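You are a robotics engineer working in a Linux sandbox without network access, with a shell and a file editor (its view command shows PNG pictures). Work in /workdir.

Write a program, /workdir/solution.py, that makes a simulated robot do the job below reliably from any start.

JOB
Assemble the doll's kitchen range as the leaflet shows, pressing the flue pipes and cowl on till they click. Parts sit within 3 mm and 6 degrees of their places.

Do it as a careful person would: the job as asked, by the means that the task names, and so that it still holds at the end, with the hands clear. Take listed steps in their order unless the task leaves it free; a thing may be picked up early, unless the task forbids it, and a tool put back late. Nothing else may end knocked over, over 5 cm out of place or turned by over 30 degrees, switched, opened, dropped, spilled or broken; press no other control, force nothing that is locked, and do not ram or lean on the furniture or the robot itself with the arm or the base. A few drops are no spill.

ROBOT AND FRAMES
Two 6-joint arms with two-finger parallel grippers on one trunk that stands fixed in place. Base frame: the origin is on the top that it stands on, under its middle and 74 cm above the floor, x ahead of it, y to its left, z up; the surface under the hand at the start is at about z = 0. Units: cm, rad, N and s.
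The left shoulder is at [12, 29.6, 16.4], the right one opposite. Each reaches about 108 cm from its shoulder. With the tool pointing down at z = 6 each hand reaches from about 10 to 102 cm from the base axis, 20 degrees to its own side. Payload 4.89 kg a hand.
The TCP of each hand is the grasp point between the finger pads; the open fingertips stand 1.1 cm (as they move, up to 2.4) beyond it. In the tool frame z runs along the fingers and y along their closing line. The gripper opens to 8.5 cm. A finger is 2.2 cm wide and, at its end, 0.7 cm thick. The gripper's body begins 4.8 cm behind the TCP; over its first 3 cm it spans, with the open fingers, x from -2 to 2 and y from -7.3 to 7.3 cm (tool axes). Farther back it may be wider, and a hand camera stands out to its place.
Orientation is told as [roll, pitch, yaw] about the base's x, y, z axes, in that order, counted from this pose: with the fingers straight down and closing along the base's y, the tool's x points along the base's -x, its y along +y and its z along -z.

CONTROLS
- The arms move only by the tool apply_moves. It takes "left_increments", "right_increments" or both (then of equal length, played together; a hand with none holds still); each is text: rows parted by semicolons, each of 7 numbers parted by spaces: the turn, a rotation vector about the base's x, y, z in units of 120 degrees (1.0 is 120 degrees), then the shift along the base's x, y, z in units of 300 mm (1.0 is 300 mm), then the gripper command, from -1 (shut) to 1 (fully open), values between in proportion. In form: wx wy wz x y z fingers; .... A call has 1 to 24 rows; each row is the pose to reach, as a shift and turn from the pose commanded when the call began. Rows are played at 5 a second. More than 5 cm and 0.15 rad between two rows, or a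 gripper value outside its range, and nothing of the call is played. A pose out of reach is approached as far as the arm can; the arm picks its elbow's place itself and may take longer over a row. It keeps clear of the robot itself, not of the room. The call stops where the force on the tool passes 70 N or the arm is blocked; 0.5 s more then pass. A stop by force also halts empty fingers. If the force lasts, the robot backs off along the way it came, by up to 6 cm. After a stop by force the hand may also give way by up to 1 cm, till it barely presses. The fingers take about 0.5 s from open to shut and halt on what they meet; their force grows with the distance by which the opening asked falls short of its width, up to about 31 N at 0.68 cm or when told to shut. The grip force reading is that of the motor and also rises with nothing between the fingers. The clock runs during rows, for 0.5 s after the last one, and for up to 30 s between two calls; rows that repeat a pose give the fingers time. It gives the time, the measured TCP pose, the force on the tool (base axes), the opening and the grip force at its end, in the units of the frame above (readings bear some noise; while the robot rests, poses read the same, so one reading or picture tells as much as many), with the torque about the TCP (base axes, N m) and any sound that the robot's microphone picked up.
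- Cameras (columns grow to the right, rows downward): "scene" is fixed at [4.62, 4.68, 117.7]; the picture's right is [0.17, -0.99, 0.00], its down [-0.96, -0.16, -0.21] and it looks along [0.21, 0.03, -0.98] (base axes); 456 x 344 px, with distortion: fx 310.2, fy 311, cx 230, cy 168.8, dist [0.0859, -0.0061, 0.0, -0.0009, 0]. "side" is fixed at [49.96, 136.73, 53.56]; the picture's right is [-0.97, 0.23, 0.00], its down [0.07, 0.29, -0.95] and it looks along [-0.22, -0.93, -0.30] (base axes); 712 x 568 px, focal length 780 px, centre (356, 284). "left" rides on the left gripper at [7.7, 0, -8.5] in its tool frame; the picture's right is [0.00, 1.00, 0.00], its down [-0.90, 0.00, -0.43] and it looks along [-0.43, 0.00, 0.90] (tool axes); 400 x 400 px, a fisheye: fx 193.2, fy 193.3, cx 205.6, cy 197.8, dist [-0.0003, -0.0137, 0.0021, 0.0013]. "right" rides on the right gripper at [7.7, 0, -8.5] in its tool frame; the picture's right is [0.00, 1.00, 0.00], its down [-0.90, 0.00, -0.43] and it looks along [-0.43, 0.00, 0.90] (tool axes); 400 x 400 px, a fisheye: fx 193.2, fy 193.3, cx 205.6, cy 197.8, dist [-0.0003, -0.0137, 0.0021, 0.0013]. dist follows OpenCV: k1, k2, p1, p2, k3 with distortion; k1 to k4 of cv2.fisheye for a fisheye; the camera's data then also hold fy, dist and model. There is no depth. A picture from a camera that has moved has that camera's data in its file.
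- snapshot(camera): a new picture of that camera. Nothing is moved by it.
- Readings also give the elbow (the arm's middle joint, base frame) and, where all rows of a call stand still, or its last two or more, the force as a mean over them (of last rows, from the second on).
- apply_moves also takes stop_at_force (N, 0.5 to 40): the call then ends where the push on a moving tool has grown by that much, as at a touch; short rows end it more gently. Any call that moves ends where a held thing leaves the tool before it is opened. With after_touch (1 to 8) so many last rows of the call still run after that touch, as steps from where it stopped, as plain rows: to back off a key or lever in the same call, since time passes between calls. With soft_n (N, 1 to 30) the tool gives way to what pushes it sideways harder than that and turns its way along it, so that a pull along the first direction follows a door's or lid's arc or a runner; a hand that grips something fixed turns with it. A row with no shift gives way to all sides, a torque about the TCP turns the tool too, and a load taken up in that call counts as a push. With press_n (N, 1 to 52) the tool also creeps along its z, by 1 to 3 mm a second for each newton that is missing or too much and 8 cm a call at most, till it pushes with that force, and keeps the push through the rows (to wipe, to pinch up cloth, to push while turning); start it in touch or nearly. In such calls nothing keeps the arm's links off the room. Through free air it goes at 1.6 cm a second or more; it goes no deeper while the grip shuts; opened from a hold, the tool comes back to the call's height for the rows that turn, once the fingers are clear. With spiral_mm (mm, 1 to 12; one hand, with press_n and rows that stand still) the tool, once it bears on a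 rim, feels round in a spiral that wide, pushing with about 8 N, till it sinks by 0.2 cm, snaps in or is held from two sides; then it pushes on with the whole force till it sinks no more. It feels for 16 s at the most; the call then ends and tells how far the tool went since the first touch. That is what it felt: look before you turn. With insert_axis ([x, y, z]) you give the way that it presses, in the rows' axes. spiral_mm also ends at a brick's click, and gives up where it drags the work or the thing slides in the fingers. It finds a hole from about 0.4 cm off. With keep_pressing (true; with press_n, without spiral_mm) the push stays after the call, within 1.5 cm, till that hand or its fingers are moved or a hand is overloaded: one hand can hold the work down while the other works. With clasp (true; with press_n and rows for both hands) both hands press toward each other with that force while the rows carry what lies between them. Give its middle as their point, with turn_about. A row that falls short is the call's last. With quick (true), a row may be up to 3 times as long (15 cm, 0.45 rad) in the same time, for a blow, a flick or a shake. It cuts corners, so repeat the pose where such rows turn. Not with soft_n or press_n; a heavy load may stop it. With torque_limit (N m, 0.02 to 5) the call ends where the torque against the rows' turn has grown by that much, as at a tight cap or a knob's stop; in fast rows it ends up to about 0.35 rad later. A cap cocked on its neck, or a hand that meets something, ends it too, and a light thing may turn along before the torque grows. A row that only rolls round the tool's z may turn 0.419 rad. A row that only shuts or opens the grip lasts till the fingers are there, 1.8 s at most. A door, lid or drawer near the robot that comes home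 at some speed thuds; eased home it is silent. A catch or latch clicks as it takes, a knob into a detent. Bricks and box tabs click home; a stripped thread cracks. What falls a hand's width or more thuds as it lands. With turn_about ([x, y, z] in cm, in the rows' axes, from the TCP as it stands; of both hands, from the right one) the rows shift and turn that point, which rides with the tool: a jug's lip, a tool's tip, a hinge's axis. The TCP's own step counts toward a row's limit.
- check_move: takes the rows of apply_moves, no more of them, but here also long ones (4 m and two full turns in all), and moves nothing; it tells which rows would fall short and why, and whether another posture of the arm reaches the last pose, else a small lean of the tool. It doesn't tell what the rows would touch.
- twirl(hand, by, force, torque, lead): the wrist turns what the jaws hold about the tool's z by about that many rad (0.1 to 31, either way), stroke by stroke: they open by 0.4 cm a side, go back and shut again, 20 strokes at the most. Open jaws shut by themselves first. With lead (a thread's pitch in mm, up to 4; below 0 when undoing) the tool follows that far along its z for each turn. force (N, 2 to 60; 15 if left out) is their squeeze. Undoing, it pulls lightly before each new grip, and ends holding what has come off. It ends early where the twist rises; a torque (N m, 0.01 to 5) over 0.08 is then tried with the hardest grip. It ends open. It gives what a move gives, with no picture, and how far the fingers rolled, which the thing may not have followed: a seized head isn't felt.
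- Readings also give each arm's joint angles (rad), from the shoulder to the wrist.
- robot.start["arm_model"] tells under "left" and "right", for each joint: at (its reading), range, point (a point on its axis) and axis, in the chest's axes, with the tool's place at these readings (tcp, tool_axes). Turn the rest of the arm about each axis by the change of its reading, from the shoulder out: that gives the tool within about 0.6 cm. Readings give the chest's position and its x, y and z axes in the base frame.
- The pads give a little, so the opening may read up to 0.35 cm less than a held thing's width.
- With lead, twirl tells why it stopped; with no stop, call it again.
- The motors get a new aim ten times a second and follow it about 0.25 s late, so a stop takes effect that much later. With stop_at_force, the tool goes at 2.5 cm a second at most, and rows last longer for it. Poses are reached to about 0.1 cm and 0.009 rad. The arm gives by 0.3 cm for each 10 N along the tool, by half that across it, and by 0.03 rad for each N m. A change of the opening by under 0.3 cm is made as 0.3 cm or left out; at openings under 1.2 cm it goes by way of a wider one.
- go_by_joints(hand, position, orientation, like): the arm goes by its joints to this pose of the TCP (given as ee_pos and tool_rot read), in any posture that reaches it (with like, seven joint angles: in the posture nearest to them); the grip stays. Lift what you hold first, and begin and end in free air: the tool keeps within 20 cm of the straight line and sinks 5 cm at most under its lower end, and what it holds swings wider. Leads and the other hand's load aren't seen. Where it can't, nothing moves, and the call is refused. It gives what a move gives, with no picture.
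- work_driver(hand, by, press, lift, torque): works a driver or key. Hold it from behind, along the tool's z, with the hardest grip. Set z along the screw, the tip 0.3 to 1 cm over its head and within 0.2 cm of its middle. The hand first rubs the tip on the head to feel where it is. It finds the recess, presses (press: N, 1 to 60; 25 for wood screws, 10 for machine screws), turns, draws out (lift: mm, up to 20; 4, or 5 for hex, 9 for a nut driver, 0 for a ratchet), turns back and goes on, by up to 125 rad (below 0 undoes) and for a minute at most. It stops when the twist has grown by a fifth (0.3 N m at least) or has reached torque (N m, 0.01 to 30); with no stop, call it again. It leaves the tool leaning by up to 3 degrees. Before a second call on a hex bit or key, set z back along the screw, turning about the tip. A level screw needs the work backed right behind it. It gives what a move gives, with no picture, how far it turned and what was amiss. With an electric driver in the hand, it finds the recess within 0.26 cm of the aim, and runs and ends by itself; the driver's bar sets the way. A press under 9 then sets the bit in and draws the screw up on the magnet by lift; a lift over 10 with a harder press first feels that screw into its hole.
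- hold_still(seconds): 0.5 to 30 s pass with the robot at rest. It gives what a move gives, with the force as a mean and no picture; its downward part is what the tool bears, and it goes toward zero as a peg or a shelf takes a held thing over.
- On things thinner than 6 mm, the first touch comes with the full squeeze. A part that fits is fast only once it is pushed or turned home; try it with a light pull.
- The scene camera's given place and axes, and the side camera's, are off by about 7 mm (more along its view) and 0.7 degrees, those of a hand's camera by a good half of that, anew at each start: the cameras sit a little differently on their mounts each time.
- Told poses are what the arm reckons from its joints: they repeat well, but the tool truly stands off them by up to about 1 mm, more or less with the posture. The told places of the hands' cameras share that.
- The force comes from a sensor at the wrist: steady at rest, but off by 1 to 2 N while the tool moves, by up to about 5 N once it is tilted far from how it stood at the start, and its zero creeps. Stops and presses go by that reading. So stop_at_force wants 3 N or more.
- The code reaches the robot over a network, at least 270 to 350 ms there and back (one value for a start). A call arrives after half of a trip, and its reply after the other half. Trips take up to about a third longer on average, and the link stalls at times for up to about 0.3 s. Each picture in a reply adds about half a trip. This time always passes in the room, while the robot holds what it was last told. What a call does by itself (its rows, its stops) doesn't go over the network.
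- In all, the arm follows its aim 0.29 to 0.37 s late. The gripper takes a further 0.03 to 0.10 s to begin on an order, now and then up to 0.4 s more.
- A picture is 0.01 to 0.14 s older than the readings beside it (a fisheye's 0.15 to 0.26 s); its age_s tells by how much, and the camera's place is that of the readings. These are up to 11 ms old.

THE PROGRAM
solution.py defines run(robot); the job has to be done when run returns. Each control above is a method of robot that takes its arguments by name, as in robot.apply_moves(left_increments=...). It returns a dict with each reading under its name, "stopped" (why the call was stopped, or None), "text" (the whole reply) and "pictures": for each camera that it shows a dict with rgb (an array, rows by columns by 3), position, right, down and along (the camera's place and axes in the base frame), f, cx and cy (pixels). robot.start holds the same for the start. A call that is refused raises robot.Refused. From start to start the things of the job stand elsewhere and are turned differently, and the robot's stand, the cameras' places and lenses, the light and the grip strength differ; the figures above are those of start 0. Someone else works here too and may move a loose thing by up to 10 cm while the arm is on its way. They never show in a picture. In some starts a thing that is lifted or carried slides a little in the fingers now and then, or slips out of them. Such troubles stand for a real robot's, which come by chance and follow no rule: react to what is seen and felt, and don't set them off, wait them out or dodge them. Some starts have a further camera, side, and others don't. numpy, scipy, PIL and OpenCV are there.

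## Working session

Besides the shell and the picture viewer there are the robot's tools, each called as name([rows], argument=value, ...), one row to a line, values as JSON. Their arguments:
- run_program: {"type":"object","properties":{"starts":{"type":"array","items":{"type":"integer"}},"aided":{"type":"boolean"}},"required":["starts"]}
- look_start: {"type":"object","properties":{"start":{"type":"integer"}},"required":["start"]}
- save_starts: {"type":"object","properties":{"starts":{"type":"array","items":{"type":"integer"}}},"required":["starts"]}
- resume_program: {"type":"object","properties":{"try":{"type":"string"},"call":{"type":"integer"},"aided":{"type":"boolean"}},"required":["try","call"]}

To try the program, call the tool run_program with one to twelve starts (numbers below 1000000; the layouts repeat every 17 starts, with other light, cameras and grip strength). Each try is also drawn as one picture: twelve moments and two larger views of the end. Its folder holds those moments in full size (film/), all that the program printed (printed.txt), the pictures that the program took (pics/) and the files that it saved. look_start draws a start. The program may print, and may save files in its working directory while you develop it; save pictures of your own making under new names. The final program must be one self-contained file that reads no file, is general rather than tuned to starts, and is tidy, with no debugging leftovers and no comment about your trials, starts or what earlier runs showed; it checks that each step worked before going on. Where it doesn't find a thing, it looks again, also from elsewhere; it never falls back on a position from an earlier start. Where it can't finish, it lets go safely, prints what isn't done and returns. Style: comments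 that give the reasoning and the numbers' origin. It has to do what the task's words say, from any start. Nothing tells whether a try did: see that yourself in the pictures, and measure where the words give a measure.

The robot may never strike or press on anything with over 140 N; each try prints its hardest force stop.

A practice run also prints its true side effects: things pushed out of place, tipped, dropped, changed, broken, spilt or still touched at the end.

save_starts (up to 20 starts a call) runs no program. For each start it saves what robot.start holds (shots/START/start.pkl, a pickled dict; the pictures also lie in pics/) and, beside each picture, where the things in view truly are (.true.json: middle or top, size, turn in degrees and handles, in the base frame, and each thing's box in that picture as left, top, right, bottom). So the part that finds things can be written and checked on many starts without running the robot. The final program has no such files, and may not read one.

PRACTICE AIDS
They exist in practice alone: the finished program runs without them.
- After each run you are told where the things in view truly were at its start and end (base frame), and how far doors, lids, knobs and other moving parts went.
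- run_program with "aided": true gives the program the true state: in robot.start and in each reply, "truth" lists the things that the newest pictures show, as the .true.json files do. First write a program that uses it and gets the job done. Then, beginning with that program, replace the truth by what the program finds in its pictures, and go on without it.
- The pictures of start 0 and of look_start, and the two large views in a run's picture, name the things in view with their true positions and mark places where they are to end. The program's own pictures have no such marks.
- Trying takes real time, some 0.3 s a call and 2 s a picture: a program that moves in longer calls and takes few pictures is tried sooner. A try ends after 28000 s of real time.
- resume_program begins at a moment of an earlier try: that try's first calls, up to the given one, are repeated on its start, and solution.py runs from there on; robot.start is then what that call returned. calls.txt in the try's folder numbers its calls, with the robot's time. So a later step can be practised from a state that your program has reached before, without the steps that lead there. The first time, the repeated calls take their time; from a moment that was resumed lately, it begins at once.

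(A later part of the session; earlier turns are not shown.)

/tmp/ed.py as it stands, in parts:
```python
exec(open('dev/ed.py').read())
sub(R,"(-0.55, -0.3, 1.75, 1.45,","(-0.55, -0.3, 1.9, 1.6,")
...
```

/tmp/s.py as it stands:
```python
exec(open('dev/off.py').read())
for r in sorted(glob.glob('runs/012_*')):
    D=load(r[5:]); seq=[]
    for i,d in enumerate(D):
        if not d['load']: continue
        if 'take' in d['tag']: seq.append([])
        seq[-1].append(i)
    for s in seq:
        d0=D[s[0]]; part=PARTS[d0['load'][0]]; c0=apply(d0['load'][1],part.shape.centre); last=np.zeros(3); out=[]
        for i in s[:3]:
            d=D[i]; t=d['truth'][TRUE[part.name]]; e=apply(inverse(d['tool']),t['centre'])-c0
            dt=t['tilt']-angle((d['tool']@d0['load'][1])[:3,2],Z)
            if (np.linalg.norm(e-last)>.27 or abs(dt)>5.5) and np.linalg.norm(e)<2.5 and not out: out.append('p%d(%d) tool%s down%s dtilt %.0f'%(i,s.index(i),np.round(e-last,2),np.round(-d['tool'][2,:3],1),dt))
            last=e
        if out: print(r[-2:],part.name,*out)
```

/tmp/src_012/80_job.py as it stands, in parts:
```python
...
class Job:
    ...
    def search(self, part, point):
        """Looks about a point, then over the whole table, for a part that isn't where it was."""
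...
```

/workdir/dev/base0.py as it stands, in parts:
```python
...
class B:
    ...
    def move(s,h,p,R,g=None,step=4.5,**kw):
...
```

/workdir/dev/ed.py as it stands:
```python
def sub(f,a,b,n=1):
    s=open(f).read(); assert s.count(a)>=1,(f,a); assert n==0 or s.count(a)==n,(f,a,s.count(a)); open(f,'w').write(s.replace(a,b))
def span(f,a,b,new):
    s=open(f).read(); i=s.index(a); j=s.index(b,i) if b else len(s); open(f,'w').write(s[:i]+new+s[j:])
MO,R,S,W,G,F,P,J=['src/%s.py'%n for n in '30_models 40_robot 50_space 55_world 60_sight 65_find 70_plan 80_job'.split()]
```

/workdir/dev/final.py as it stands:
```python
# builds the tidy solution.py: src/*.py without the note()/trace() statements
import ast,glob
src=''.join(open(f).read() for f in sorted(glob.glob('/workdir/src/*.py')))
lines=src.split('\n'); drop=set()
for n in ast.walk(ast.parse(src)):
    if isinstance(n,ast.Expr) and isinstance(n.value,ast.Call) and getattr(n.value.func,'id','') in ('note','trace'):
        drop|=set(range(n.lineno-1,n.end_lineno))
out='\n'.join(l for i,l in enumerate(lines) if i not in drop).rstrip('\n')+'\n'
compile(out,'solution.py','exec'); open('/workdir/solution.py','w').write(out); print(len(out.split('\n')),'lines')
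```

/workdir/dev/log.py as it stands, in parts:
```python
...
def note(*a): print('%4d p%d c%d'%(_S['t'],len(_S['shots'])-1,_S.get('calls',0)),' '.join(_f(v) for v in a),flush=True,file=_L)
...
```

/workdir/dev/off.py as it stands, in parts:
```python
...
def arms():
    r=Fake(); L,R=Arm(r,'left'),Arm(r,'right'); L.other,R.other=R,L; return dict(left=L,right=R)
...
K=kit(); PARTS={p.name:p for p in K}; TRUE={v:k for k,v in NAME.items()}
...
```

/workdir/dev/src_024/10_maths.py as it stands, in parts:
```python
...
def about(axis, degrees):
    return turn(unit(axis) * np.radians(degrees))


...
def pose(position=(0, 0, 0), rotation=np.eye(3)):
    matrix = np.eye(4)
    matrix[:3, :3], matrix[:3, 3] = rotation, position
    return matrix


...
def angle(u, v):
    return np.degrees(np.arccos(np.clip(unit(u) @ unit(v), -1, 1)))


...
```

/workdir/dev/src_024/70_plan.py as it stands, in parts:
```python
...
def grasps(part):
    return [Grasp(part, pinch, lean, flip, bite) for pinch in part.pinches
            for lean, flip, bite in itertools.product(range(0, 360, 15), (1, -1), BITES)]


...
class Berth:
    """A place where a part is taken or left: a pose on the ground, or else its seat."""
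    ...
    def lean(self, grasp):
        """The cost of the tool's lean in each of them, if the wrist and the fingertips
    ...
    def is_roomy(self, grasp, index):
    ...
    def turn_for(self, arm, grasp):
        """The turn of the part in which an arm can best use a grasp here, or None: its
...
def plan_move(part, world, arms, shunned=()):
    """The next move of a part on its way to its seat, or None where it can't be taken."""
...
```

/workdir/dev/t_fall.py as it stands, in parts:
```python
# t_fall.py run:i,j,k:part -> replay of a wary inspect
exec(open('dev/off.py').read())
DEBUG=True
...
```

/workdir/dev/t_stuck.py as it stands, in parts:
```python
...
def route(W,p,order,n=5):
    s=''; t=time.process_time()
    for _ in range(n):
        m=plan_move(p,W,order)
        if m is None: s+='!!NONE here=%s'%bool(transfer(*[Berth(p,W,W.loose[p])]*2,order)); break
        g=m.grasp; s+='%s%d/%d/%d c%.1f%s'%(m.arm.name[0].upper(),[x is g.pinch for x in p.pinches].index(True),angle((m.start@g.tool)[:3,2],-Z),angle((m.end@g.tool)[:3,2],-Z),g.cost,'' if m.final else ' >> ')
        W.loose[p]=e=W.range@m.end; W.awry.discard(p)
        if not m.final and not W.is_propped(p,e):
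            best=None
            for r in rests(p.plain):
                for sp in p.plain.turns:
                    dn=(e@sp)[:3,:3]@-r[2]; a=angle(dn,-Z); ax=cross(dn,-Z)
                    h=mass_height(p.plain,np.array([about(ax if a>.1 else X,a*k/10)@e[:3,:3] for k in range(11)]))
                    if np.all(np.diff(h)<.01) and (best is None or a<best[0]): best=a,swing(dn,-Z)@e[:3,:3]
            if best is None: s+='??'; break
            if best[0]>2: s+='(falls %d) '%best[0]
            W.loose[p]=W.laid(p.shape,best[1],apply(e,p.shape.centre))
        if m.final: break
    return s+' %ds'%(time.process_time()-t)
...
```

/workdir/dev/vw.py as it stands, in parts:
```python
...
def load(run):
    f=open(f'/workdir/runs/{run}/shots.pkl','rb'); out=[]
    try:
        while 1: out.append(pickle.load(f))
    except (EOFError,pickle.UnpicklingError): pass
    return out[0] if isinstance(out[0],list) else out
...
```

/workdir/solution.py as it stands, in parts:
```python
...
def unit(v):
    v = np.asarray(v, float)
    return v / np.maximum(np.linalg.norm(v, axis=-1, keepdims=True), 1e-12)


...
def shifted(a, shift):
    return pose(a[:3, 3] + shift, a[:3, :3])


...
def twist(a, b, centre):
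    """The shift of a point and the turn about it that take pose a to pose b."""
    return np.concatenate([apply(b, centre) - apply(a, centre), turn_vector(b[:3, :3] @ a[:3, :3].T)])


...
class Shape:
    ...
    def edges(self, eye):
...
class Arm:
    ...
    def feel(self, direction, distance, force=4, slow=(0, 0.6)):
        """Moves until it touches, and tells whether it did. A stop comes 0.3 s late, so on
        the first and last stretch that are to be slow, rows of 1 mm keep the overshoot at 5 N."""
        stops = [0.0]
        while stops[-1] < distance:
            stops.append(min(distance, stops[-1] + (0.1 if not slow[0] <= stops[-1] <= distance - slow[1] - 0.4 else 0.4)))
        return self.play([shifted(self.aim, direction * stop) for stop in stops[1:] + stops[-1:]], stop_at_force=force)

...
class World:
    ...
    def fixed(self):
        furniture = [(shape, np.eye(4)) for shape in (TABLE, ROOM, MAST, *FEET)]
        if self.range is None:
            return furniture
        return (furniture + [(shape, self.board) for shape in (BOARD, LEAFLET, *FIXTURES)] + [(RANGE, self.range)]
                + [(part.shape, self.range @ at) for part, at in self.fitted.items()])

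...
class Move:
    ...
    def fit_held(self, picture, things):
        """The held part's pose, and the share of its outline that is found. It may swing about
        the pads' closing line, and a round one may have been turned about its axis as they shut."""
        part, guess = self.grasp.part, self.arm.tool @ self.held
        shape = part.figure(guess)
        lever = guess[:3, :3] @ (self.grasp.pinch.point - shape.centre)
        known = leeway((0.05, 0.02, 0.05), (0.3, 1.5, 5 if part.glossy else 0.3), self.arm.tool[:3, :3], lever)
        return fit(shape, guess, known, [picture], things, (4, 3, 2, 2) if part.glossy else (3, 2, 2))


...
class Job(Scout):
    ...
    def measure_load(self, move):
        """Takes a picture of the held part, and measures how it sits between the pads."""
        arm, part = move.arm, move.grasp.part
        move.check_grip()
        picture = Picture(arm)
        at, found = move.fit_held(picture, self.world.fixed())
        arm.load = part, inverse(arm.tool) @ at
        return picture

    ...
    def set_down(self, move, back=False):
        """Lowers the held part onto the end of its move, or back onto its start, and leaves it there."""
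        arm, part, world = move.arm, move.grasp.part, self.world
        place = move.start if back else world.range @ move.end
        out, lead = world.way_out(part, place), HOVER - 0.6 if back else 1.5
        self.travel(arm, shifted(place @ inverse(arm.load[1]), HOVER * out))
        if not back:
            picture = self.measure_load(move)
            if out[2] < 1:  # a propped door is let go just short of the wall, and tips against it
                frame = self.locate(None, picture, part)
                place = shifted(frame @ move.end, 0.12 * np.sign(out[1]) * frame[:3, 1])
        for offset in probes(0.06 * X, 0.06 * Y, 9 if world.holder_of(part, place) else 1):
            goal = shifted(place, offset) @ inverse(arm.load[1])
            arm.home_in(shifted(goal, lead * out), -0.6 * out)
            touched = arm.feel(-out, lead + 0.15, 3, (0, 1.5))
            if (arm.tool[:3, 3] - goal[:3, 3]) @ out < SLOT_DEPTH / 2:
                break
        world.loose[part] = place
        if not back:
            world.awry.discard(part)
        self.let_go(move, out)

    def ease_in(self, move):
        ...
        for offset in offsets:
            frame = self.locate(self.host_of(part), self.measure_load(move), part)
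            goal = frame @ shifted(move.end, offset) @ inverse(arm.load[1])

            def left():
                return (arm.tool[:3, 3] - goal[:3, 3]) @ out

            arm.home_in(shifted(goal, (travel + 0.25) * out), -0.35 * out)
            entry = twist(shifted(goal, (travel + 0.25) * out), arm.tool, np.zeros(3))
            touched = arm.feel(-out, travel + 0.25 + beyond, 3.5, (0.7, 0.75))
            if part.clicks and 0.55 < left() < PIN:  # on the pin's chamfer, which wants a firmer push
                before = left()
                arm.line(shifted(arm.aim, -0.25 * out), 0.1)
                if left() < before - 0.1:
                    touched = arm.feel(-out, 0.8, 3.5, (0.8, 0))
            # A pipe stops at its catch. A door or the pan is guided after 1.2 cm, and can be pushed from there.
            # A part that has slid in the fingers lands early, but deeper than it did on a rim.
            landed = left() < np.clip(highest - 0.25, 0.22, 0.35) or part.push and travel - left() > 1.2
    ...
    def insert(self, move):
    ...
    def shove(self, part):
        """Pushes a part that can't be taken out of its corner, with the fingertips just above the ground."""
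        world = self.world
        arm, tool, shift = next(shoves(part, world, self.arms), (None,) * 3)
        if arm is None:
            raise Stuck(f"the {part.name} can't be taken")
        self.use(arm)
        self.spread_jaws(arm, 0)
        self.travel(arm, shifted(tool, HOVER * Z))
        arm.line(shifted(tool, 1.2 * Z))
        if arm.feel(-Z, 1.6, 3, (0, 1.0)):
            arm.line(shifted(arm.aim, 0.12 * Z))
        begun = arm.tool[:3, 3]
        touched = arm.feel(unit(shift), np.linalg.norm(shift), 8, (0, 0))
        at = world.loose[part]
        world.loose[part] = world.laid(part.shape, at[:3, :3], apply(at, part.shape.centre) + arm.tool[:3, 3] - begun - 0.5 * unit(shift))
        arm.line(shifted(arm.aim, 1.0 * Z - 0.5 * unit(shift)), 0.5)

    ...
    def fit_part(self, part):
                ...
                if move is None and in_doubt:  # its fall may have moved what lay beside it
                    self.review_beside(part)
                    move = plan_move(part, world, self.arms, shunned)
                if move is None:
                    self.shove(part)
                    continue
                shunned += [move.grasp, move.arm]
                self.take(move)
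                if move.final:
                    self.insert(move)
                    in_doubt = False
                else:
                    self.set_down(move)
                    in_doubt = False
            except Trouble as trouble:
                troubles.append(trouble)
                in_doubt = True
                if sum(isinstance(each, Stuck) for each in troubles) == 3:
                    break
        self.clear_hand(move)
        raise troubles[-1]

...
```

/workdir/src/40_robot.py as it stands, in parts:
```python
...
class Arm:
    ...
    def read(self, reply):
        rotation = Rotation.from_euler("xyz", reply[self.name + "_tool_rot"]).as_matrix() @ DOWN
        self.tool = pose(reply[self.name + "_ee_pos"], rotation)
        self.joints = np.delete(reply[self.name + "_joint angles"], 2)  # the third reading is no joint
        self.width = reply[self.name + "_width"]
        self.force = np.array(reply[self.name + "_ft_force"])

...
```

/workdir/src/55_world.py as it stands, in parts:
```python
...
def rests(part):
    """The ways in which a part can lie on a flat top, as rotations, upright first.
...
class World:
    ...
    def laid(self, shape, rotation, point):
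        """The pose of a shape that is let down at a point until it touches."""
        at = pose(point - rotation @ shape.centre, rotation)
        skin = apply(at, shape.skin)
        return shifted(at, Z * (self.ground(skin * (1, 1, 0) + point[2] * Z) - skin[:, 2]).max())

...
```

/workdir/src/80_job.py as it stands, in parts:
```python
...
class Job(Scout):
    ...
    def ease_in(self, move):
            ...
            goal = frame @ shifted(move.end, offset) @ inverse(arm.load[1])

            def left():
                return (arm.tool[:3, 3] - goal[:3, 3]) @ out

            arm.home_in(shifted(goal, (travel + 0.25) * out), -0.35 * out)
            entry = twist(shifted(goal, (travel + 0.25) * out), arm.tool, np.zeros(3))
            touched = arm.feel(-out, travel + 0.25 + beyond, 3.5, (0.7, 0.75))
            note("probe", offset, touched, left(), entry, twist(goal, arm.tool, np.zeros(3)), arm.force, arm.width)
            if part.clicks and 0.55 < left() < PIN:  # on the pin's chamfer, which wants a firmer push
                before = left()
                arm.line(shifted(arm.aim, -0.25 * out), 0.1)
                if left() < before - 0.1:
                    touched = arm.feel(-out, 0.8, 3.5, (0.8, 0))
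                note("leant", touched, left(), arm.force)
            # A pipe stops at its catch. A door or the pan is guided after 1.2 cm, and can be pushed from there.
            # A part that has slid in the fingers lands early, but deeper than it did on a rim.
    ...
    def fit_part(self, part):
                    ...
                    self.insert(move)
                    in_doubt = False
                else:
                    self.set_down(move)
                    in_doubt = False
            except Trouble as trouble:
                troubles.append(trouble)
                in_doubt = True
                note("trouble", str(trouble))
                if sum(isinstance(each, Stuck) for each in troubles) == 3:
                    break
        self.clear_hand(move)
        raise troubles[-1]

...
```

```bash
cd /workdir && cat src/60_sight.py; sed -n 1,172p src/20_shapes.py
```

```text
# --------------------------------------------------------------------------
# Measuring: a shape's edges are drawn into the pictures, and its pose is
# moved until they lie on the edges that are seen there.
# --------------------------------------------------------------------------

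def first_hits(things, eye, rays):
    """Depth and paint of the nearest thing along each unit ray."""
    depths, paints = np.full(len(rays), np.inf), np.full(len(rays), "", dtype="U8")
    for shape, at in things:
        ahead = apply(at, shape.centre) - eye
        near = np.flatnonzero(ahead @ ahead - np.maximum(rays @ ahead, 0) ** 2 < shape.radius ** 2)
        if len(near):
            depth, member = shape.cast(apply(inverse(at), eye), rays[near] @ at[:3, :3])
            nearer = depth < depths[near]
            depths[near[nearer]], paints[near[nearer]] = depth[nearer], shape.paints[member[nearer]]
    return depths, paints


class Picture:
    """A new picture of a hand's camera, with the robot as it stood."""

    def __init__(self, arm):
        data = arm.robot.snapshot(camera=arm.name)["pictures"][arm.name]
        self.arm, self.tool = arm, arm.tool
        self.hand = hand_shape(round(arm.width, 1))
        self.robot = np.vstack([arm.balls(arm.tool, WIDE)[:32], arm.other.balls(arm.other.tool, WIDE), POLE[3:]])
        self.focal, self.centre = np.array([data["f"], data["fy"]]), np.array([data["cx"], data["cy"]])
        self.lens = [*np.array(data["dist"])[::-1], 1.0]
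        self.image = cv2.GaussianBlur(data["rgb"].astype(np.float32), (0, 0), 0.6)
        self.grain = 1 + 3 * np.median(np.linalg.norm(np.diff(self.image[60:220, 80:320], axis=0), axis=2))
        self.paints = None  # worked out when parts are sought in it

    @property
    def camera(self):
        return self.tool @ self.arm.mount

    @property
    def eye(self):
        return self.camera[:3, 3]

    def pixels(self, points):
        local = apply(inverse(self.camera), points)
        radius = np.maximum(np.hypot(local[..., 0], local[..., 1]), 1e-9)
        off_axis = np.arctan2(radius, local[..., 2])
        scale = off_axis * np.polyval(self.lens, off_axis ** 2) / radius
        return local[..., :2] * scale[..., None] * self.focal + self.centre

    def rays(self, pixels):
        flat = (pixels - self.centre) / self.focal
        off_axis = radius = np.maximum(np.linalg.norm(flat, axis=1), 1e-9)
        for _ in range(3):
            off_axis = radius / np.polyval(self.lens, off_axis ** 2)
        return np.column_stack([flat * (np.sin(off_axis) / radius)[:, None], np.cos(off_axis)]) @ self.camera[:3, :3].T

    def in_field(self, pixels):
        """Within the lens's circle, and above the rows that the hand's body fills."""
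        return (np.linalg.norm(pixels - self.centre, axis=-1) < 200) & np.all((pixels > 4) & (pixels < [395, 330]), axis=-1)

    def behind_arms(self, rays, depths):
        ahead = self.robot[:, :3] - self.eye
        along = rays @ ahead.T
        return np.any((along > 0) & (along < depths[:, None])
                      & ((ahead ** 2).sum(axis=1) - along ** 2 < self.robot[:, 3] ** 2), axis=1)

    def shows(self, point, things):
        rays, depths = unit([point - self.eye]), np.array([np.linalg.norm(point - self.eye)])
        return (self.in_field(self.pixels(point)) and not self.behind_arms(rays, depths)[0]
                and first_hits([*things, (self.hand, self.tool)], self.eye, rays)[0][0] > depths[0] - 1)

    def outline(self, shape, at, things):
        """The edge points that should be seen: where they are, the step of one pixel
        across each edge, and how plain it is: 0 a crease, 1 a change of paint, 2 the silhouette."""
        points, tangents = shape.edges(apply(inverse(at), self.eye))
        kept = np.abs(shape.distance(points)) < 0.02
        points, tangents = apply(at, points[kept]), tangents[kept] @ at[:3, :3].T
        depths = np.linalg.norm(points - self.eye, axis=1)
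        rays = (points - self.eye) / depths[:, None]
        across = np.cross(rays, tangents)
        kept = (self.in_field(self.pixels(points)) & (np.linalg.norm(across, axis=1) > 0.25)
                & (first_hits([(shape, at)], self.eye, rays)[0] > depths - 0.03) & ~self.behind_arms(rays, depths))
        points, depths = points[kept], depths[kept]
        steps = unit(across[kept]) * (depths / self.focal[0])[:, None]
        # Within 2.5 pixels of something in front, that thing's edge would be taken for this one.
        kept, sides = np.ones(len(points), bool), []
        for sign in (-1, 1):
            kept &= first_hits(things, self.eye, unit(points + 2.5 * sign * steps - self.eye))[0] > depths - 0.25
            kept &= first_hits([(self.hand, self.tool)], self.eye, unit(points + 3 * sign * steps - self.eye))[0] > 50
            eye, rays = apply(inverse(at), self.eye), unit(points + 0.6 * sign * steps - self.eye) @ at[:3, :3]
            depth, member = shape.cast(eye, rays)
            paint, depth = np.where(np.isfinite(depth), shape.paints[member], ""), np.minimum(depth, 100)
            sides.append((paint, depth, shape.normals(eye + rays * depth[:, None], member)))
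        (paint_a, depth_a, normal_a), (paint_b, depth_b, normal_b) = sides
        plain = (paint_a != paint_b) * (1 + ((paint_a == "") | (paint_b == "")))
        creased = (paint_a != "") & (((normal_a * normal_b).sum(axis=1) < 0.8) | (np.abs(depth_a - depth_b) > 0.5))
        kept &= (plain > 0) | creased
        return points[kept], steps[kept], plain[kept]

    def edges_beside(self, points, steps, reach):
        """For each point, how many steps off the likeliest edge lies, and how sure that edge is (0 to 1)."""
        pixels = self.pixels(points)
        across = self.pixels(points + steps) - pixels
        offsets = np.arange(-reach - 1, reach + 1.01, 0.5)
        line = pixels[:, None] + offsets[:, None] * across[:, None]
        profile = sum(cv2.remap(self.image, (line + aside * across[:, None, ::-1] * [1, -1]).astype(np.float32),
                                None, cv2.INTER_CUBIC) for aside in (-1.2, 0, 1.2)) / 3
        slope = np.linalg.norm(profile[:, 2:] - profile[:, :-2], axis=2)
        before, here, after = slope[:, :-2], slope[:, 1:-1], slope[:, 2:]
        merit = (here >= np.maximum(before, after)) * here ** 0.7 * np.exp(-0.5 * (offsets[2:-2] / (0.6 * reach)) ** 2)
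        best = np.arange(len(points)), merit.argmax(axis=1)
        before, here, after = before[best], here[best], after[best]
        peak = 0.25 * np.clip((before - after) / np.minimum(before - 2 * here + after, -1e-6), -1, 1)
        return offsets[2:-2][best[1]] + peak, (merit[best] > 0) * here ** 2 / (here ** 2 + self.grain ** 2)


def leeway(shifts, degrees, axes=np.eye(3), pivot=(0, 0, 0)):
    """What is known of a pose beforehand, as weights: it is so many cm and degrees
    off along these axes, and turns about a pivot that is given from its middle."""
    spreads = np.concatenate([np.ones(3) * shifts, np.ones(3) * np.radians(degrees)])
    frame = np.block([[axes, 0 * axes], [np.cross(pivot, axes.T).T, axes]])
    return frame @ np.diag(spreads ** -2.0) @ frame.T


# Told poses are off by up to 1 mm with the posture, so no one picture counts for more than this.
POSTURE = np.linalg.inv(leeway(0.03, 0.15))


def fit(shape, guess, known, pictures, things, reaches=(4, 3, 2, 2), calibrate=None):
    """The pose that matches the pictures' edges, and the share of its outline that is found
    there. With an arm to calibrate, the place of that arm's camera is fitted along with it."""
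    at, found, prior = guess, [], np.zeros((12, 12))
    prior[:6, :6], prior[6:, 6:] = known, leeway(0.4, 0.6) if calibrate else leeway(1e-4, 1e-4)
    for reach in reaches:
        centre, found, views = apply(at, shape.centre), [], []
        for picture in pictures:
            points, steps, plain = picture.outline(shape, at, things)
            if np.count_nonzero(plain) < 5:
                continue
            misses, sure = picture.edges_beside(points, steps, reach)
            found.append((sure * np.exp(-0.5 * misses ** 2))[plain > 0])
            normals, axes = steps / (steps ** 2).sum(axis=1)[:, None], picture.tool[:3, :3]
            lever = np.cross(axes.T, centre - picture.eye).T
            # Faint edges count once the plain ones are close.
            views.append((np.hstack([normals, np.cross(points - centre, normals)]), misses,
                          sure * (plain >= min(2, reach - 3)),
                          np.hstack([np.eye(6), -np.block([[axes, lever], [0 * axes, axes]])])))
        back = np.concatenate([twist(at, guess, shape.centre),
                               twist(calibrate.mount, MOUNT, np.zeros(3)) if calibrate else np.zeros(6)])
        change = np.zeros(12)
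        for width in (2 * reach, reach, 0.6 * reach - 0.5, 0.6 * reach - 0.5):
            weights, pull = prior.copy(), prior @ back
            for slopes, misses, sure, chain in views:
                # Edges are good to 0.3 pixels, and about three neighbours share their error.
                trust = sure / (3 * 0.3 ** 2) / (1 + ((misses - slopes @ chain @ change) / width) ** 2) ** 2
                own = slopes.T @ (slopes * trust[:, None])
                softened = chain.T @ np.linalg.inv(np.eye(6) + own @ POSTURE)
                weights += softened @ own @ chain
                pull += softened @ slopes.T @ (trust * misses)
            change = np.linalg.solve(weights, pull)
        at = twisted(at, change[:6], shape.centre)
        if calibrate:
            calibrate.mount = twisted(calibrate.mount, change[6:], np.zeros(3))
    return at, float(np.concatenate(found).mean()) if found else 0.0




# --------------------------------------------------------------------------
# Shapes: unions of boxes and cones, less holes. They give the edges that a
# camera would see, the colour along each ray and the distance to a point.
# --------------------------------------------------------------------------

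class Box:
    def __init__(self, xs, ys, zs, paint, at=np.eye(4)):
        corners = np.sort(np.array([xs, ys, zs], float), axis=1)
        self.at = at @ pose(corners.mean(axis=1))
        self.half = (corners[:, 1] - corners[:, 0]) / 2
        self.paint = paint

    def span(self, eye, rays):
        """Where the rays enter and leave the solid."""
        rays = np.where(np.abs(rays) < 1e-9, 1e-9, rays)
        middle, reach = -eye / rays, self.half / np.abs(rays)
        near, far = middle - reach, middle + reach
        return (np.maximum(np.maximum(near[:, 0], near[:, 1]), near[:, 2]),
                np.minimum(np.minimum(far[:, 0], far[:, 1]), far[:, 2]))

    def normals(self, points):
        return np.eye(3)[np.argmax(np.abs(points) - self.half, axis=1)] * np.sign(points)

    def distance(self, points):
        out = np.abs(points) - self.half
        return np.linalg.norm(np.maximum(out, 0), axis=-1) + np.minimum(out.max(axis=-1), 0)

    def creases(self, step):
        points, tangents = [], []
        for axis in range(3):
            along = spread(self.half[axis], step)
            for signs in itertools.product((-1, 1), repeat=2):
                line = np.tile(np.insert(signs, axis, 0) * self.half, (len(along), 1))
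                line[:, axis] = along
                points.append(line)
                tangents.append(np.tile(np.eye(3)[axis], (len(along), 1)))
        return np.vstack(points), np.vstack(tangents)

    def limbs(self, eye, step):
        return np.zeros((0, 3)), np.zeros((0, 3))


class Cone:
    def __init__(self, zs, radii, paint, at=np.eye(4)):
        self.at = at @ pose([0, 0, (zs[0] + zs[1]) / 2])
        self.radius = (radii[0] + radii[1]) / 2
        self.slope = (radii[1] - radii[0]) / (zs[1] - zs[0])
        self.half = np.array([max(radii), max(radii), abs(zs[1] - zs[0]) / 2])
        self.paint = paint

    def span(self, eye, rays):
        rise = np.where(np.abs(rays[:, 2]) < 1e-9, 1e-9, rays[:, 2])
        middle, reach = -eye[2] / rise, self.half[2] / np.abs(rise)
        radius, growth = self.radius + self.slope * eye[2], self.slope * rise
        a = rays[:, 0] ** 2 + rays[:, 1] ** 2 - growth ** 2 + 1e-12
        b = rays[:, :2] @ eye[:2] - radius * growth
        square = b ** 2 - a * (eye[:2] @ eye[:2] - radius ** 2)
        root = np.sqrt(np.maximum(square, 0)) / np.abs(a)
        first, second = -b / a - root, -b / a + root
        # A ray that is steeper than the cone's side stays in it to one end.
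        near = np.where(a > 0, first, np.where(growth > 0, second, -np.inf))
        far = np.where(a > 0, second, np.where(growth > 0, np.inf, first))
        far = np.where((square < 0) & (a > 0), -np.inf, far)
        return np.maximum(near, middle - reach), np.minimum(far, middle + reach)

    def outside(self, points):
        side = np.hypot(points[..., 0], points[..., 1]) - self.radius - self.slope * points[..., 2]
        return side / np.hypot(1, self.slope), np.abs(points[..., 2]) - self.half[2]

    def normals(self, points):
        side, end = self.outside(points)
        outward = unit(unit(points * [1, 1, 0]) - self.slope * Z)
        return np.where((side > end)[:, None], outward, np.sign(points[:, 2:]) * Z)

    def distance(self, points):
        side, end = self.outside(points)
        return np.hypot(np.maximum(side, 0), np.maximum(end, 0)) + np.minimum(np.maximum(side, end), 0)

    def creases(self, step):
        points, tangents = [], []
        for z in (-self.half[2], self.half[2]):
            radius = self.radius + self.slope * z
            angles = spread(np.pi, step / max(radius, step))
            ring = np.column_stack([np.cos(angles), np.sin(angles), 0 * angles])
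            points.append(radius * ring + z * Z)
            tangents.append(np.cross(Z, ring))
        return np.vstack(points), np.vstack(tangents)

    def limbs(self, eye, step):
        """The two lines along which the side turns away from the eye."""
        cosine = (self.radius + self.slope * eye[2]) / max(np.hypot(eye[0], eye[1]), 1e-9)
        z = spread(self.half[2], step / np.hypot(1, self.slope))[:, None]
        points, tangents = [], []
        for sign in (-1, 1):
            bearing = np.arctan2(eye[1], eye[0]) + sign * np.arccos(np.clip(cosine, -1, 1))
            outward = np.array([np.cos(bearing), np.sin(bearing), 0])
            points.append((self.radius + self.slope * z) * outward + z * Z)
            tangents.append(np.tile(unit(self.slope * outward + Z), (len(z), 1)))
        return np.vstack(points), np.vstack(tangents)


def spread(half, step):
    """Evenly spaced values in -half..half, about a step apart."""
    count = max(1, int(2 * half / step + 0.487))
    return ((np.arange(count) + 0.5) / count * 2 - 1) * half


def lathe(profile, paint, at=np.eye(4)):
    """Cones through a list of (height, radius) about the z axis."""
    return [Cone((a[0], b[0]), (a[1], b[1]), paint, at)
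            for a, b in zip(profile, profile[1:]) if b[0] != a[0]]


def wire(points, radius, paint):
    """Rods from point to point."""
    points = np.array(points, float)
    return [Cone((0, np.linalg.norm(b - a)), (radius, radius), paint, pose(a, swing(Z, b - a)))
            for a, b in zip(points, points[1:])]


class Shape:
    def __init__(self, solids, holes=(), step=0.16):
        self.solids, self.holes, self.step = list(solids), list(holes), step
        self.members = self.solids + self.holes
        self.into = [inverse(s.at) for s in self.members]
        self.paints = np.array([s.paint for s in self.members])
        creases = [s.creases(step) for s in self.members]
        self.points = np.vstack([apply(s.at, c[0]) for s, c in zip(self.members, creases)])
        self.tangents = np.vstack([c[1] @ s.at[:3, :3].T for s, c in zip(self.members, creases)])
        self.skin = self.points[np.abs(self.distance(self.points)) < 0.005]
        self.low, self.high = self.skin.min(axis=0), self.skin.max(axis=0)
        self.centre = (self.low + self.high) / 2
        self.radius = np.linalg.norm(self.skin - self.centre, axis=1).max() + step

    def distance(self, points):
        each = [s.distance(apply(into, points)) for s, into in zip(self.members, self.into)]
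        result = np.min(each[:len(self.solids)], axis=0)
        for hole in each[len(self.solids):]:
            result = np.maximum(result, -hole)
        return result

    def edges(self, eye):
        points, tangents = [self.points], [self.tangents]
        for solid, into in zip(self.members, self.into):
            if isinstance(solid, Cone):
                p, t = solid.limbs(apply(into, eye), self.step)
                points.append(apply(solid.at, p))
                tangents.append(t @ solid.at[:3, :3].T)
        return np.vstack(points), np.vstack(tangents)

    def cast(self, eye, rays):
        """Depth of the first hit along each unit ray, and the member hit."""
        spans = [s.span(apply(into, eye), rays @ s.at[:3, :3]) for s, into in zip(self.members, self.into)]
        count = len(self.solids)
        near, far = np.array([s[0] for s in spans[:count]]), np.array([s[1] for s in spans[:count]])
        member = np.repeat(np.arange(count)[:, None], len(rays), axis=1)
        for index, (enter, leave) in enumerate(spans[count:], count):
            within = (near > enter) & (near < leave)
            near, member = np.where(within, leave, near), np.where(within, index, member)
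        near = np.where((near < far) & (near > 0), near, np.inf)
        first, columns = np.argmin(near, axis=0), np.arange(len(rays))
        return near[first, columns], member[first, columns]

    def normals(self, points, member):
        result = np.zeros_like(points)
        for index in np.unique(member):
            solid, chosen = self.members[index], member == index
            sign = 1 if index < len(self.solids) else -1
            result[chosen] = sign * solid.normals(apply(self.into[index], points[chosen])) @ solid.at[:3, :3].T
        return result
```

```bash
cd /workdir && kill -- -$(cat /tmp/bash_jobs.1000/c0bf813e9434/pid); cat /tmp/find.txt | tail -4; ls runs/024_start223 runs/024_start223/pics | head -24; sed -n 20,26p runs/024_start223/calls.txt | cut -c1-300; (timeout 200 ./py dev/t_plan.py "fire door" "oven door" 2 23 7 9 18 20 22 25 27 > /tmp/plan.txt 2>&1 &) ; timeout 200 ./py dev/t_rests.py "fire door" "oven door"; cat /tmp/plan.txt
```

```text
20 65s 
22 54s 
25 73s 
27 64s 
runs/024_start223:
calls.txt
film
film.png
log.txt
pics
printed.txt
shots.pkl
solution.py
trace.txt

runs/024_start223/pics:
000_left.json
000_left.png
000_right.json
000_right.png
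000_scene.json
000_scene.png
000_side.json
000_side.png
006_left.json
006_left.png
010_left.json
010_left.png
20 25.5 s snapshot
21 26.2 s check_move
22 29.6 s apply_moves
23 30.0 s snapshot
24 32.2 s check_move
25 34.5 s apply_moves
26 35.0 s snapshot
oven door down [ 1. -0. -0.] L6/59/41 c4.3 0s
oven door down [-0.98  0.17 -0.  ] L1/35/36 c0.6 >> L3/45/45 c0.0 8s
fire door down [ 1. -0. -0.] R6/59/41 c4.3 0s
fire door down [-0.95  0.32  0.  ] L1/41/14 c0.6 >> L3/47/45 c0.6 7s
L2 oven d:L3/0/0 c0.0 | fire d:SHOVE[3.3 5.6] 25 L1/41/14 c0.6 >> L3/47/45 c0.6 (7s)
L6 oven d:L3/1/0 c0.0 | fire d:L1/41/14 c0.6 >> L3/47/45 c0.6 (5s)
```

```bash
cd /workdir && cat > /tmp/t.py <<'EOF'
exec(open('dev/off.py').read())
for i,p in enumerate(K):
  if not p.is_door: continue
  rest=rests(p.plain)[0]
  for hd in (37,130,220,310):
    A=arms(); W=World(); W.board=W.range=pose([25.2,2,.9]); W.fitted={q:pose(q.seat) for q in K[:i]}
    for a in A.values(): a.aim=a.parked; a.joints=np.array(a.PARKED[a.name])
    W.loose={p:W.laid(p.shape,about(Z,hd)@rest,np.array([37.,-9,2]))}; order=list(A.values())
    here,seat=Berth(p,W,W.loose[p]),Berth(p,W)
    if hd==37:
      for g in grasps(p):
        if g.pinch is p.pinches[0] and np.isfinite(here.lean(g).min()) and np.isfinite(seat.lean(g).min()) and g.fits:
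            print(p.name,g.cost,here.lean(g).min().round(1),seat.lean(g).min().round(1),'roomy',here.is_roomy(g,0),seat.is_roomy(g,0),[(bool(here.turn_for(a,g)),bool(seat.turn_for(a,g))) for a in order])
    m=plan_move(p,W,order); g=m.grasp
    print(hd,'%s%d/%d/%d c%.1f%s'%(m.arm.name[0].upper(),[x is g.pinch for x in p.pinches].index(True),angle((m.start@g.tool)[:3,2],-Z),angle((m.end@g.tool)[:3,2],-Z),g.cost,'' if m.final else ' >> '))
EOF
./py /tmp/t.py; cat /tmp/plan.txt
```

```text
oven door 2.3 1.7 1.7 roomy True False [(True, False), (True, False)]
oven door 2.3 1.7 1.7 roomy True True [(True, False), (False, False)]
oven door 2.3 2.9 0.7 roomy True True [(False, True), (False, True)]
oven door 2.3 2.9 0.7 roomy False True [(False, True), (False, True)]
oven door 2.3 4.6 0.2 roomy False True [(False, True), (False, True)]
oven door 2.3 4.6 0.2 roomy False True [(False, True), (False, True)]
37 L6/59/41 c4.3
130 R7/59/41 c4.3
220 L0/0/0 c2.0 >> 
310 L0/59/30 c2.3
fire door 2.3 1.7 1.7 roomy True True [(True, False), (True, False)]
fire door 2.3 1.7 1.7 roomy True True [(True, False), (False, False)]
fire door 2.3 2.9 0.7 roomy True True [(False, True), (False, True)]
fire door 2.3 2.9 0.7 roomy False True [(False, True), (False, True)]
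fire door 2.3 4.6 0.2 roomy False True [(False, True), (False, True)]
fire door 2.3 4.6 0.2 roomy False True [(False, True), (False, True)]
37 R6/59/41 c4.3
130 L0/0/0 c2.0 >> 
220 L0/0/0 c2.0 >> 
310 L0/59/30 c2.3
L2 oven d:L3/0/0 c0.0 | fire d:SHOVE[3.3 5.6] 25 L1/41/14 c0.6 >> L3/47/45 c0.6 (7s)
L6 oven d:L3/1/0 c0.0 | fire d:L1/41/14 c0.6 >> L3/47/45 c0.6 (5s)
L7 oven d:L3/0/0 c0.0 | fire d:L1/41/14 c0.6 >> L3/47/45 c0.6 (7s)
L9 oven d:L3/1/0 c0.0 | fire d:L1/41/14 c0.6 >> L3/47/45 c0.6 (6s)
L1 oven d:L3/0/0 c0.0 | fire d:L1/26/29 c1.3 >> L3/47/45 c0.6 (7s)
L3 oven d:L3/1/0 c0.0 | fire d:R1/26/29 c1.3 >> R3/47/44 c0.6 (6s)
L5 oven d:L3/0/0 c0.0 | fire d:R2/26/29 c1.6 >> R3/47/45 c0.6 (6s)
```

```bash
cd /workdir && cat > /tmp/e.py <<'EOF'
exec(open('dev/ed.py').read())
sub(J,'''            entry = twist(shifted(goal, (travel + 0.25) * out), arm.tool, np.zeros(3))
''','')
sub(J,'left(), entry, twist','left(), twist')
sub(J,'''        touched = arm.feel(unit(shift), np.linalg.norm(shift), 8, (0, 0))
        note("shove", part.name, begun[2] - tool[2, 3], touched, arm''','''        arm.feel(unit(shift), np.linalg.norm(shift), 8, (0, 0))
        note("shove", part.name, begun[2] - tool[2, 3], arm''')
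sub(J,'''        at, found = move.fit_held(picture, self.world.fixed())
        note("load", found, twist''','''        at = move.fit_held(picture, self.world.fixed())
        note("load", 0, twist''')
sub(P,'''"""The held part's pose, and the share of its outline that is found. It may swing about
        the pads' closing line, and a round one may have been turned about its axis as they shut."""''','''"""The held part's pose. It may swing about the pads' closing line,
        and a round one may have been turned about its axis as they shut."""''')
sub(P,'(4, 3, 2, 2) if part.glossy else (3, 2, 2))','(4, 3, 2, 2) if part.glossy else (3, 2, 2))[0]')
sub(J,'''            touched = arm.feel(-out, lead + 0.15, 3, (0, 1.5))
            note("set down", touched, twist''','''            arm.feel(-out, lead + 0.15, 3, (0, 1.5))
            note("set down", twist''')
sub(J,'''                if move.final:
                    self.insert(move)
                    in_doubt = False
                else:
                    self.set_down(move)
                    in_doubt = False
''','''                (self.insert if move.final else self.set_down)(move)
                in_doubt = False
''')
sub(J,'''                note("trouble", str(trouble))
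''','''                note("trouble", str(trouble))
                print(f"Looking for the {part.name} again, since {trouble}.")
''')
sub(J,'''    except Trouble as trouble:
        print(f"Stopped, since''','''    except Exception as trouble:  # whatever it was, the hands are to end empty and clear
        note(traceback.format_exc())
        print(f"Stopped, since''')
EOF
python3 /tmp/e.py; python3 dev/final.py; cat > dev/lint.py <<'EOF'
import ast,re,builtins
src=open('/workdir/solution.py').read(); T=ast.parse(src)
for f in ast.walk(T):
    if isinstance(f,ast.FunctionDef):
        st={n.id for n in ast.walk(f) if isinstance(n,ast.Name) and isinstance(n.ctx,ast.Store)}|{a.arg for a in f.args.args}
        ld={n.id for n in ast.walk(f) if isinstance(n,ast.Name) and isinstance(n.ctx,ast.Load)}
        u=st-ld-{'_','self'}
        if u: print('unused',f.name,f.lineno,u)
names={n.id for n in ast.walk(T) if isinstance(n,ast.Name) and isinstance(n.ctx,ast.Load)}|{n.attr for n in ast.walk(T) if isinstance(n,ast.Attribute) and isinstance(n.ctx,ast.Load)}
defs={n.name for n in ast.walk(T) if isinstance(n,(ast.FunctionDef,ast.ClassDef))}|{n.id for n in ast.walk(T) if isinstance(n,ast.Name) and isinstance(n.ctx,ast.Store)}|{n.attr for n in ast.walk(T) if isinstance(n,ast.Attribute) and isinstance(n.ctx,ast.Store)}
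print('never used',sorted(d for d in defs-names if not d.startswith('_')))
imp={a.asname or a.name for n in ast.walk(T) if isinstance(n,(ast.Import,ast.ImportFrom)) for a in n.names}
args={a.arg for n in ast.walk(T) if isinstance(n,ast.arguments) for a in n.args+n.kwonlyargs+[x for x in (n.vararg,n.kwarg) if x]}|{n.name for n in ast.walk(T) if isinstance(n,ast.ExceptHandler)}
print('undefined',{n.id for n in ast.walk(T) if isinstance(n,ast.Name)}-defs-imp-args-set(dir(builtins)),'unused imports',imp-names)
print('long lines',sum(len(l)>135 for l in src.split('\n')),max(map(len,src.split('\n'))))
for i,l in enumerate(src.split('\n')):
    if re.search(r'(#|""").*\b(trial|runs?|layout|practice|earlier|debug|seed)\b',l): print(i+1,l)
print(len(re.findall(r'\n\n\n\n',src)),'triple blanks')
EOF
python3 dev/lint.py; head -12 solution.py; tail -25 solution.py
```

```text
2554 lines
unused spun 1448 {'things'}
unused limbs 133 {'step', 'eye'}
never used ['run']
undefined set() unused imports set()
long lines 12 152
0 triple blanks
import itertools
from dataclasses import dataclass, replace
from functools import cached_property, lru_cache

import cv2
import numpy as np
from scipy import ndimage
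from scipy.optimize import linear_sum_assignment
from scipy.spatial import ConvexHull
from scipy.spatial.transform import Rotation

# --------------------------------------------------------------------------
                arm.load = None
            self.park(arm)


def probes(first, second, count):
    """Offsets to the side, the nearest first, so close that one of them finds an opening with these two plays."""
    grid = 1.3 * np.array(list(itertools.product(range(-3, 4), repeat=2))) @ (first, second)
    return grid[np.argsort(np.linalg.norm(grid * (1, 1.1, 1), axis=1), kind="stable")[:count]]


def run(robot):
    job = Job(robot)
    try:
        try:
            job.get_bearings()
        except Trouble:
            job.get_bearings()  # something may have been moved between the pictures
        job.assemble()
        print("The range is assembled.")
    except Exception as trouble:  # whatever it was, the hands are to end empty and clear
        print(f"Stopped, since {trouble}. Not done:", ", ".join(part.name for part in job.parts if part not in job.done))
    try:
        job.withdraw()
    except Trouble as trouble:
        print(f"The hands may not be clear, since {trouble}.")
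```

```bash
cd /workdir && cat > src/00_head.py <<'EOF'
"""Assembles the doll's kitchen range in the leaflet's order.

The hand cameras find the range and its fourteen parts by their paints, and measure them by their edges.
Each part is gripped, measured in the jaws together with its seat, eased in by touch, pushed home where
it has to be, and looked at. A part that has been moved, has slipped or sits badly is sought and taken anew.
"""

EOF
grep -n "fit_held" src/*.py; python3 dev/final.py; python3 dev/lint.py; cat > /tmp/imp.py <<'EOF'
import runpy,pickle
g=runpy.run_path('/workdir/solution.py')
class R:
    start=pickle.load(open('/workdir/shots/0/start.pkl','rb'))
    class Refused(Exception): pass
j=g['Job'](R()); print('ok',len(j.parts))
EOF
python3 /tmp/imp.py; cp -r src dev/src_025; cp solution.py dev/final_025.py
```

```text
src/70_plan.py:128:    def fit_held(self, picture, things):
src/80_job.py:277:        at = move.fit_held(picture, self.world.fixed())
2561 lines
unused spun 1455 {'things'}
unused limbs 140 {'step', 'eye'}
never used ['run']
undefined set() unused imports set()
long lines 12 152
0 triple blanks
ok 14
```

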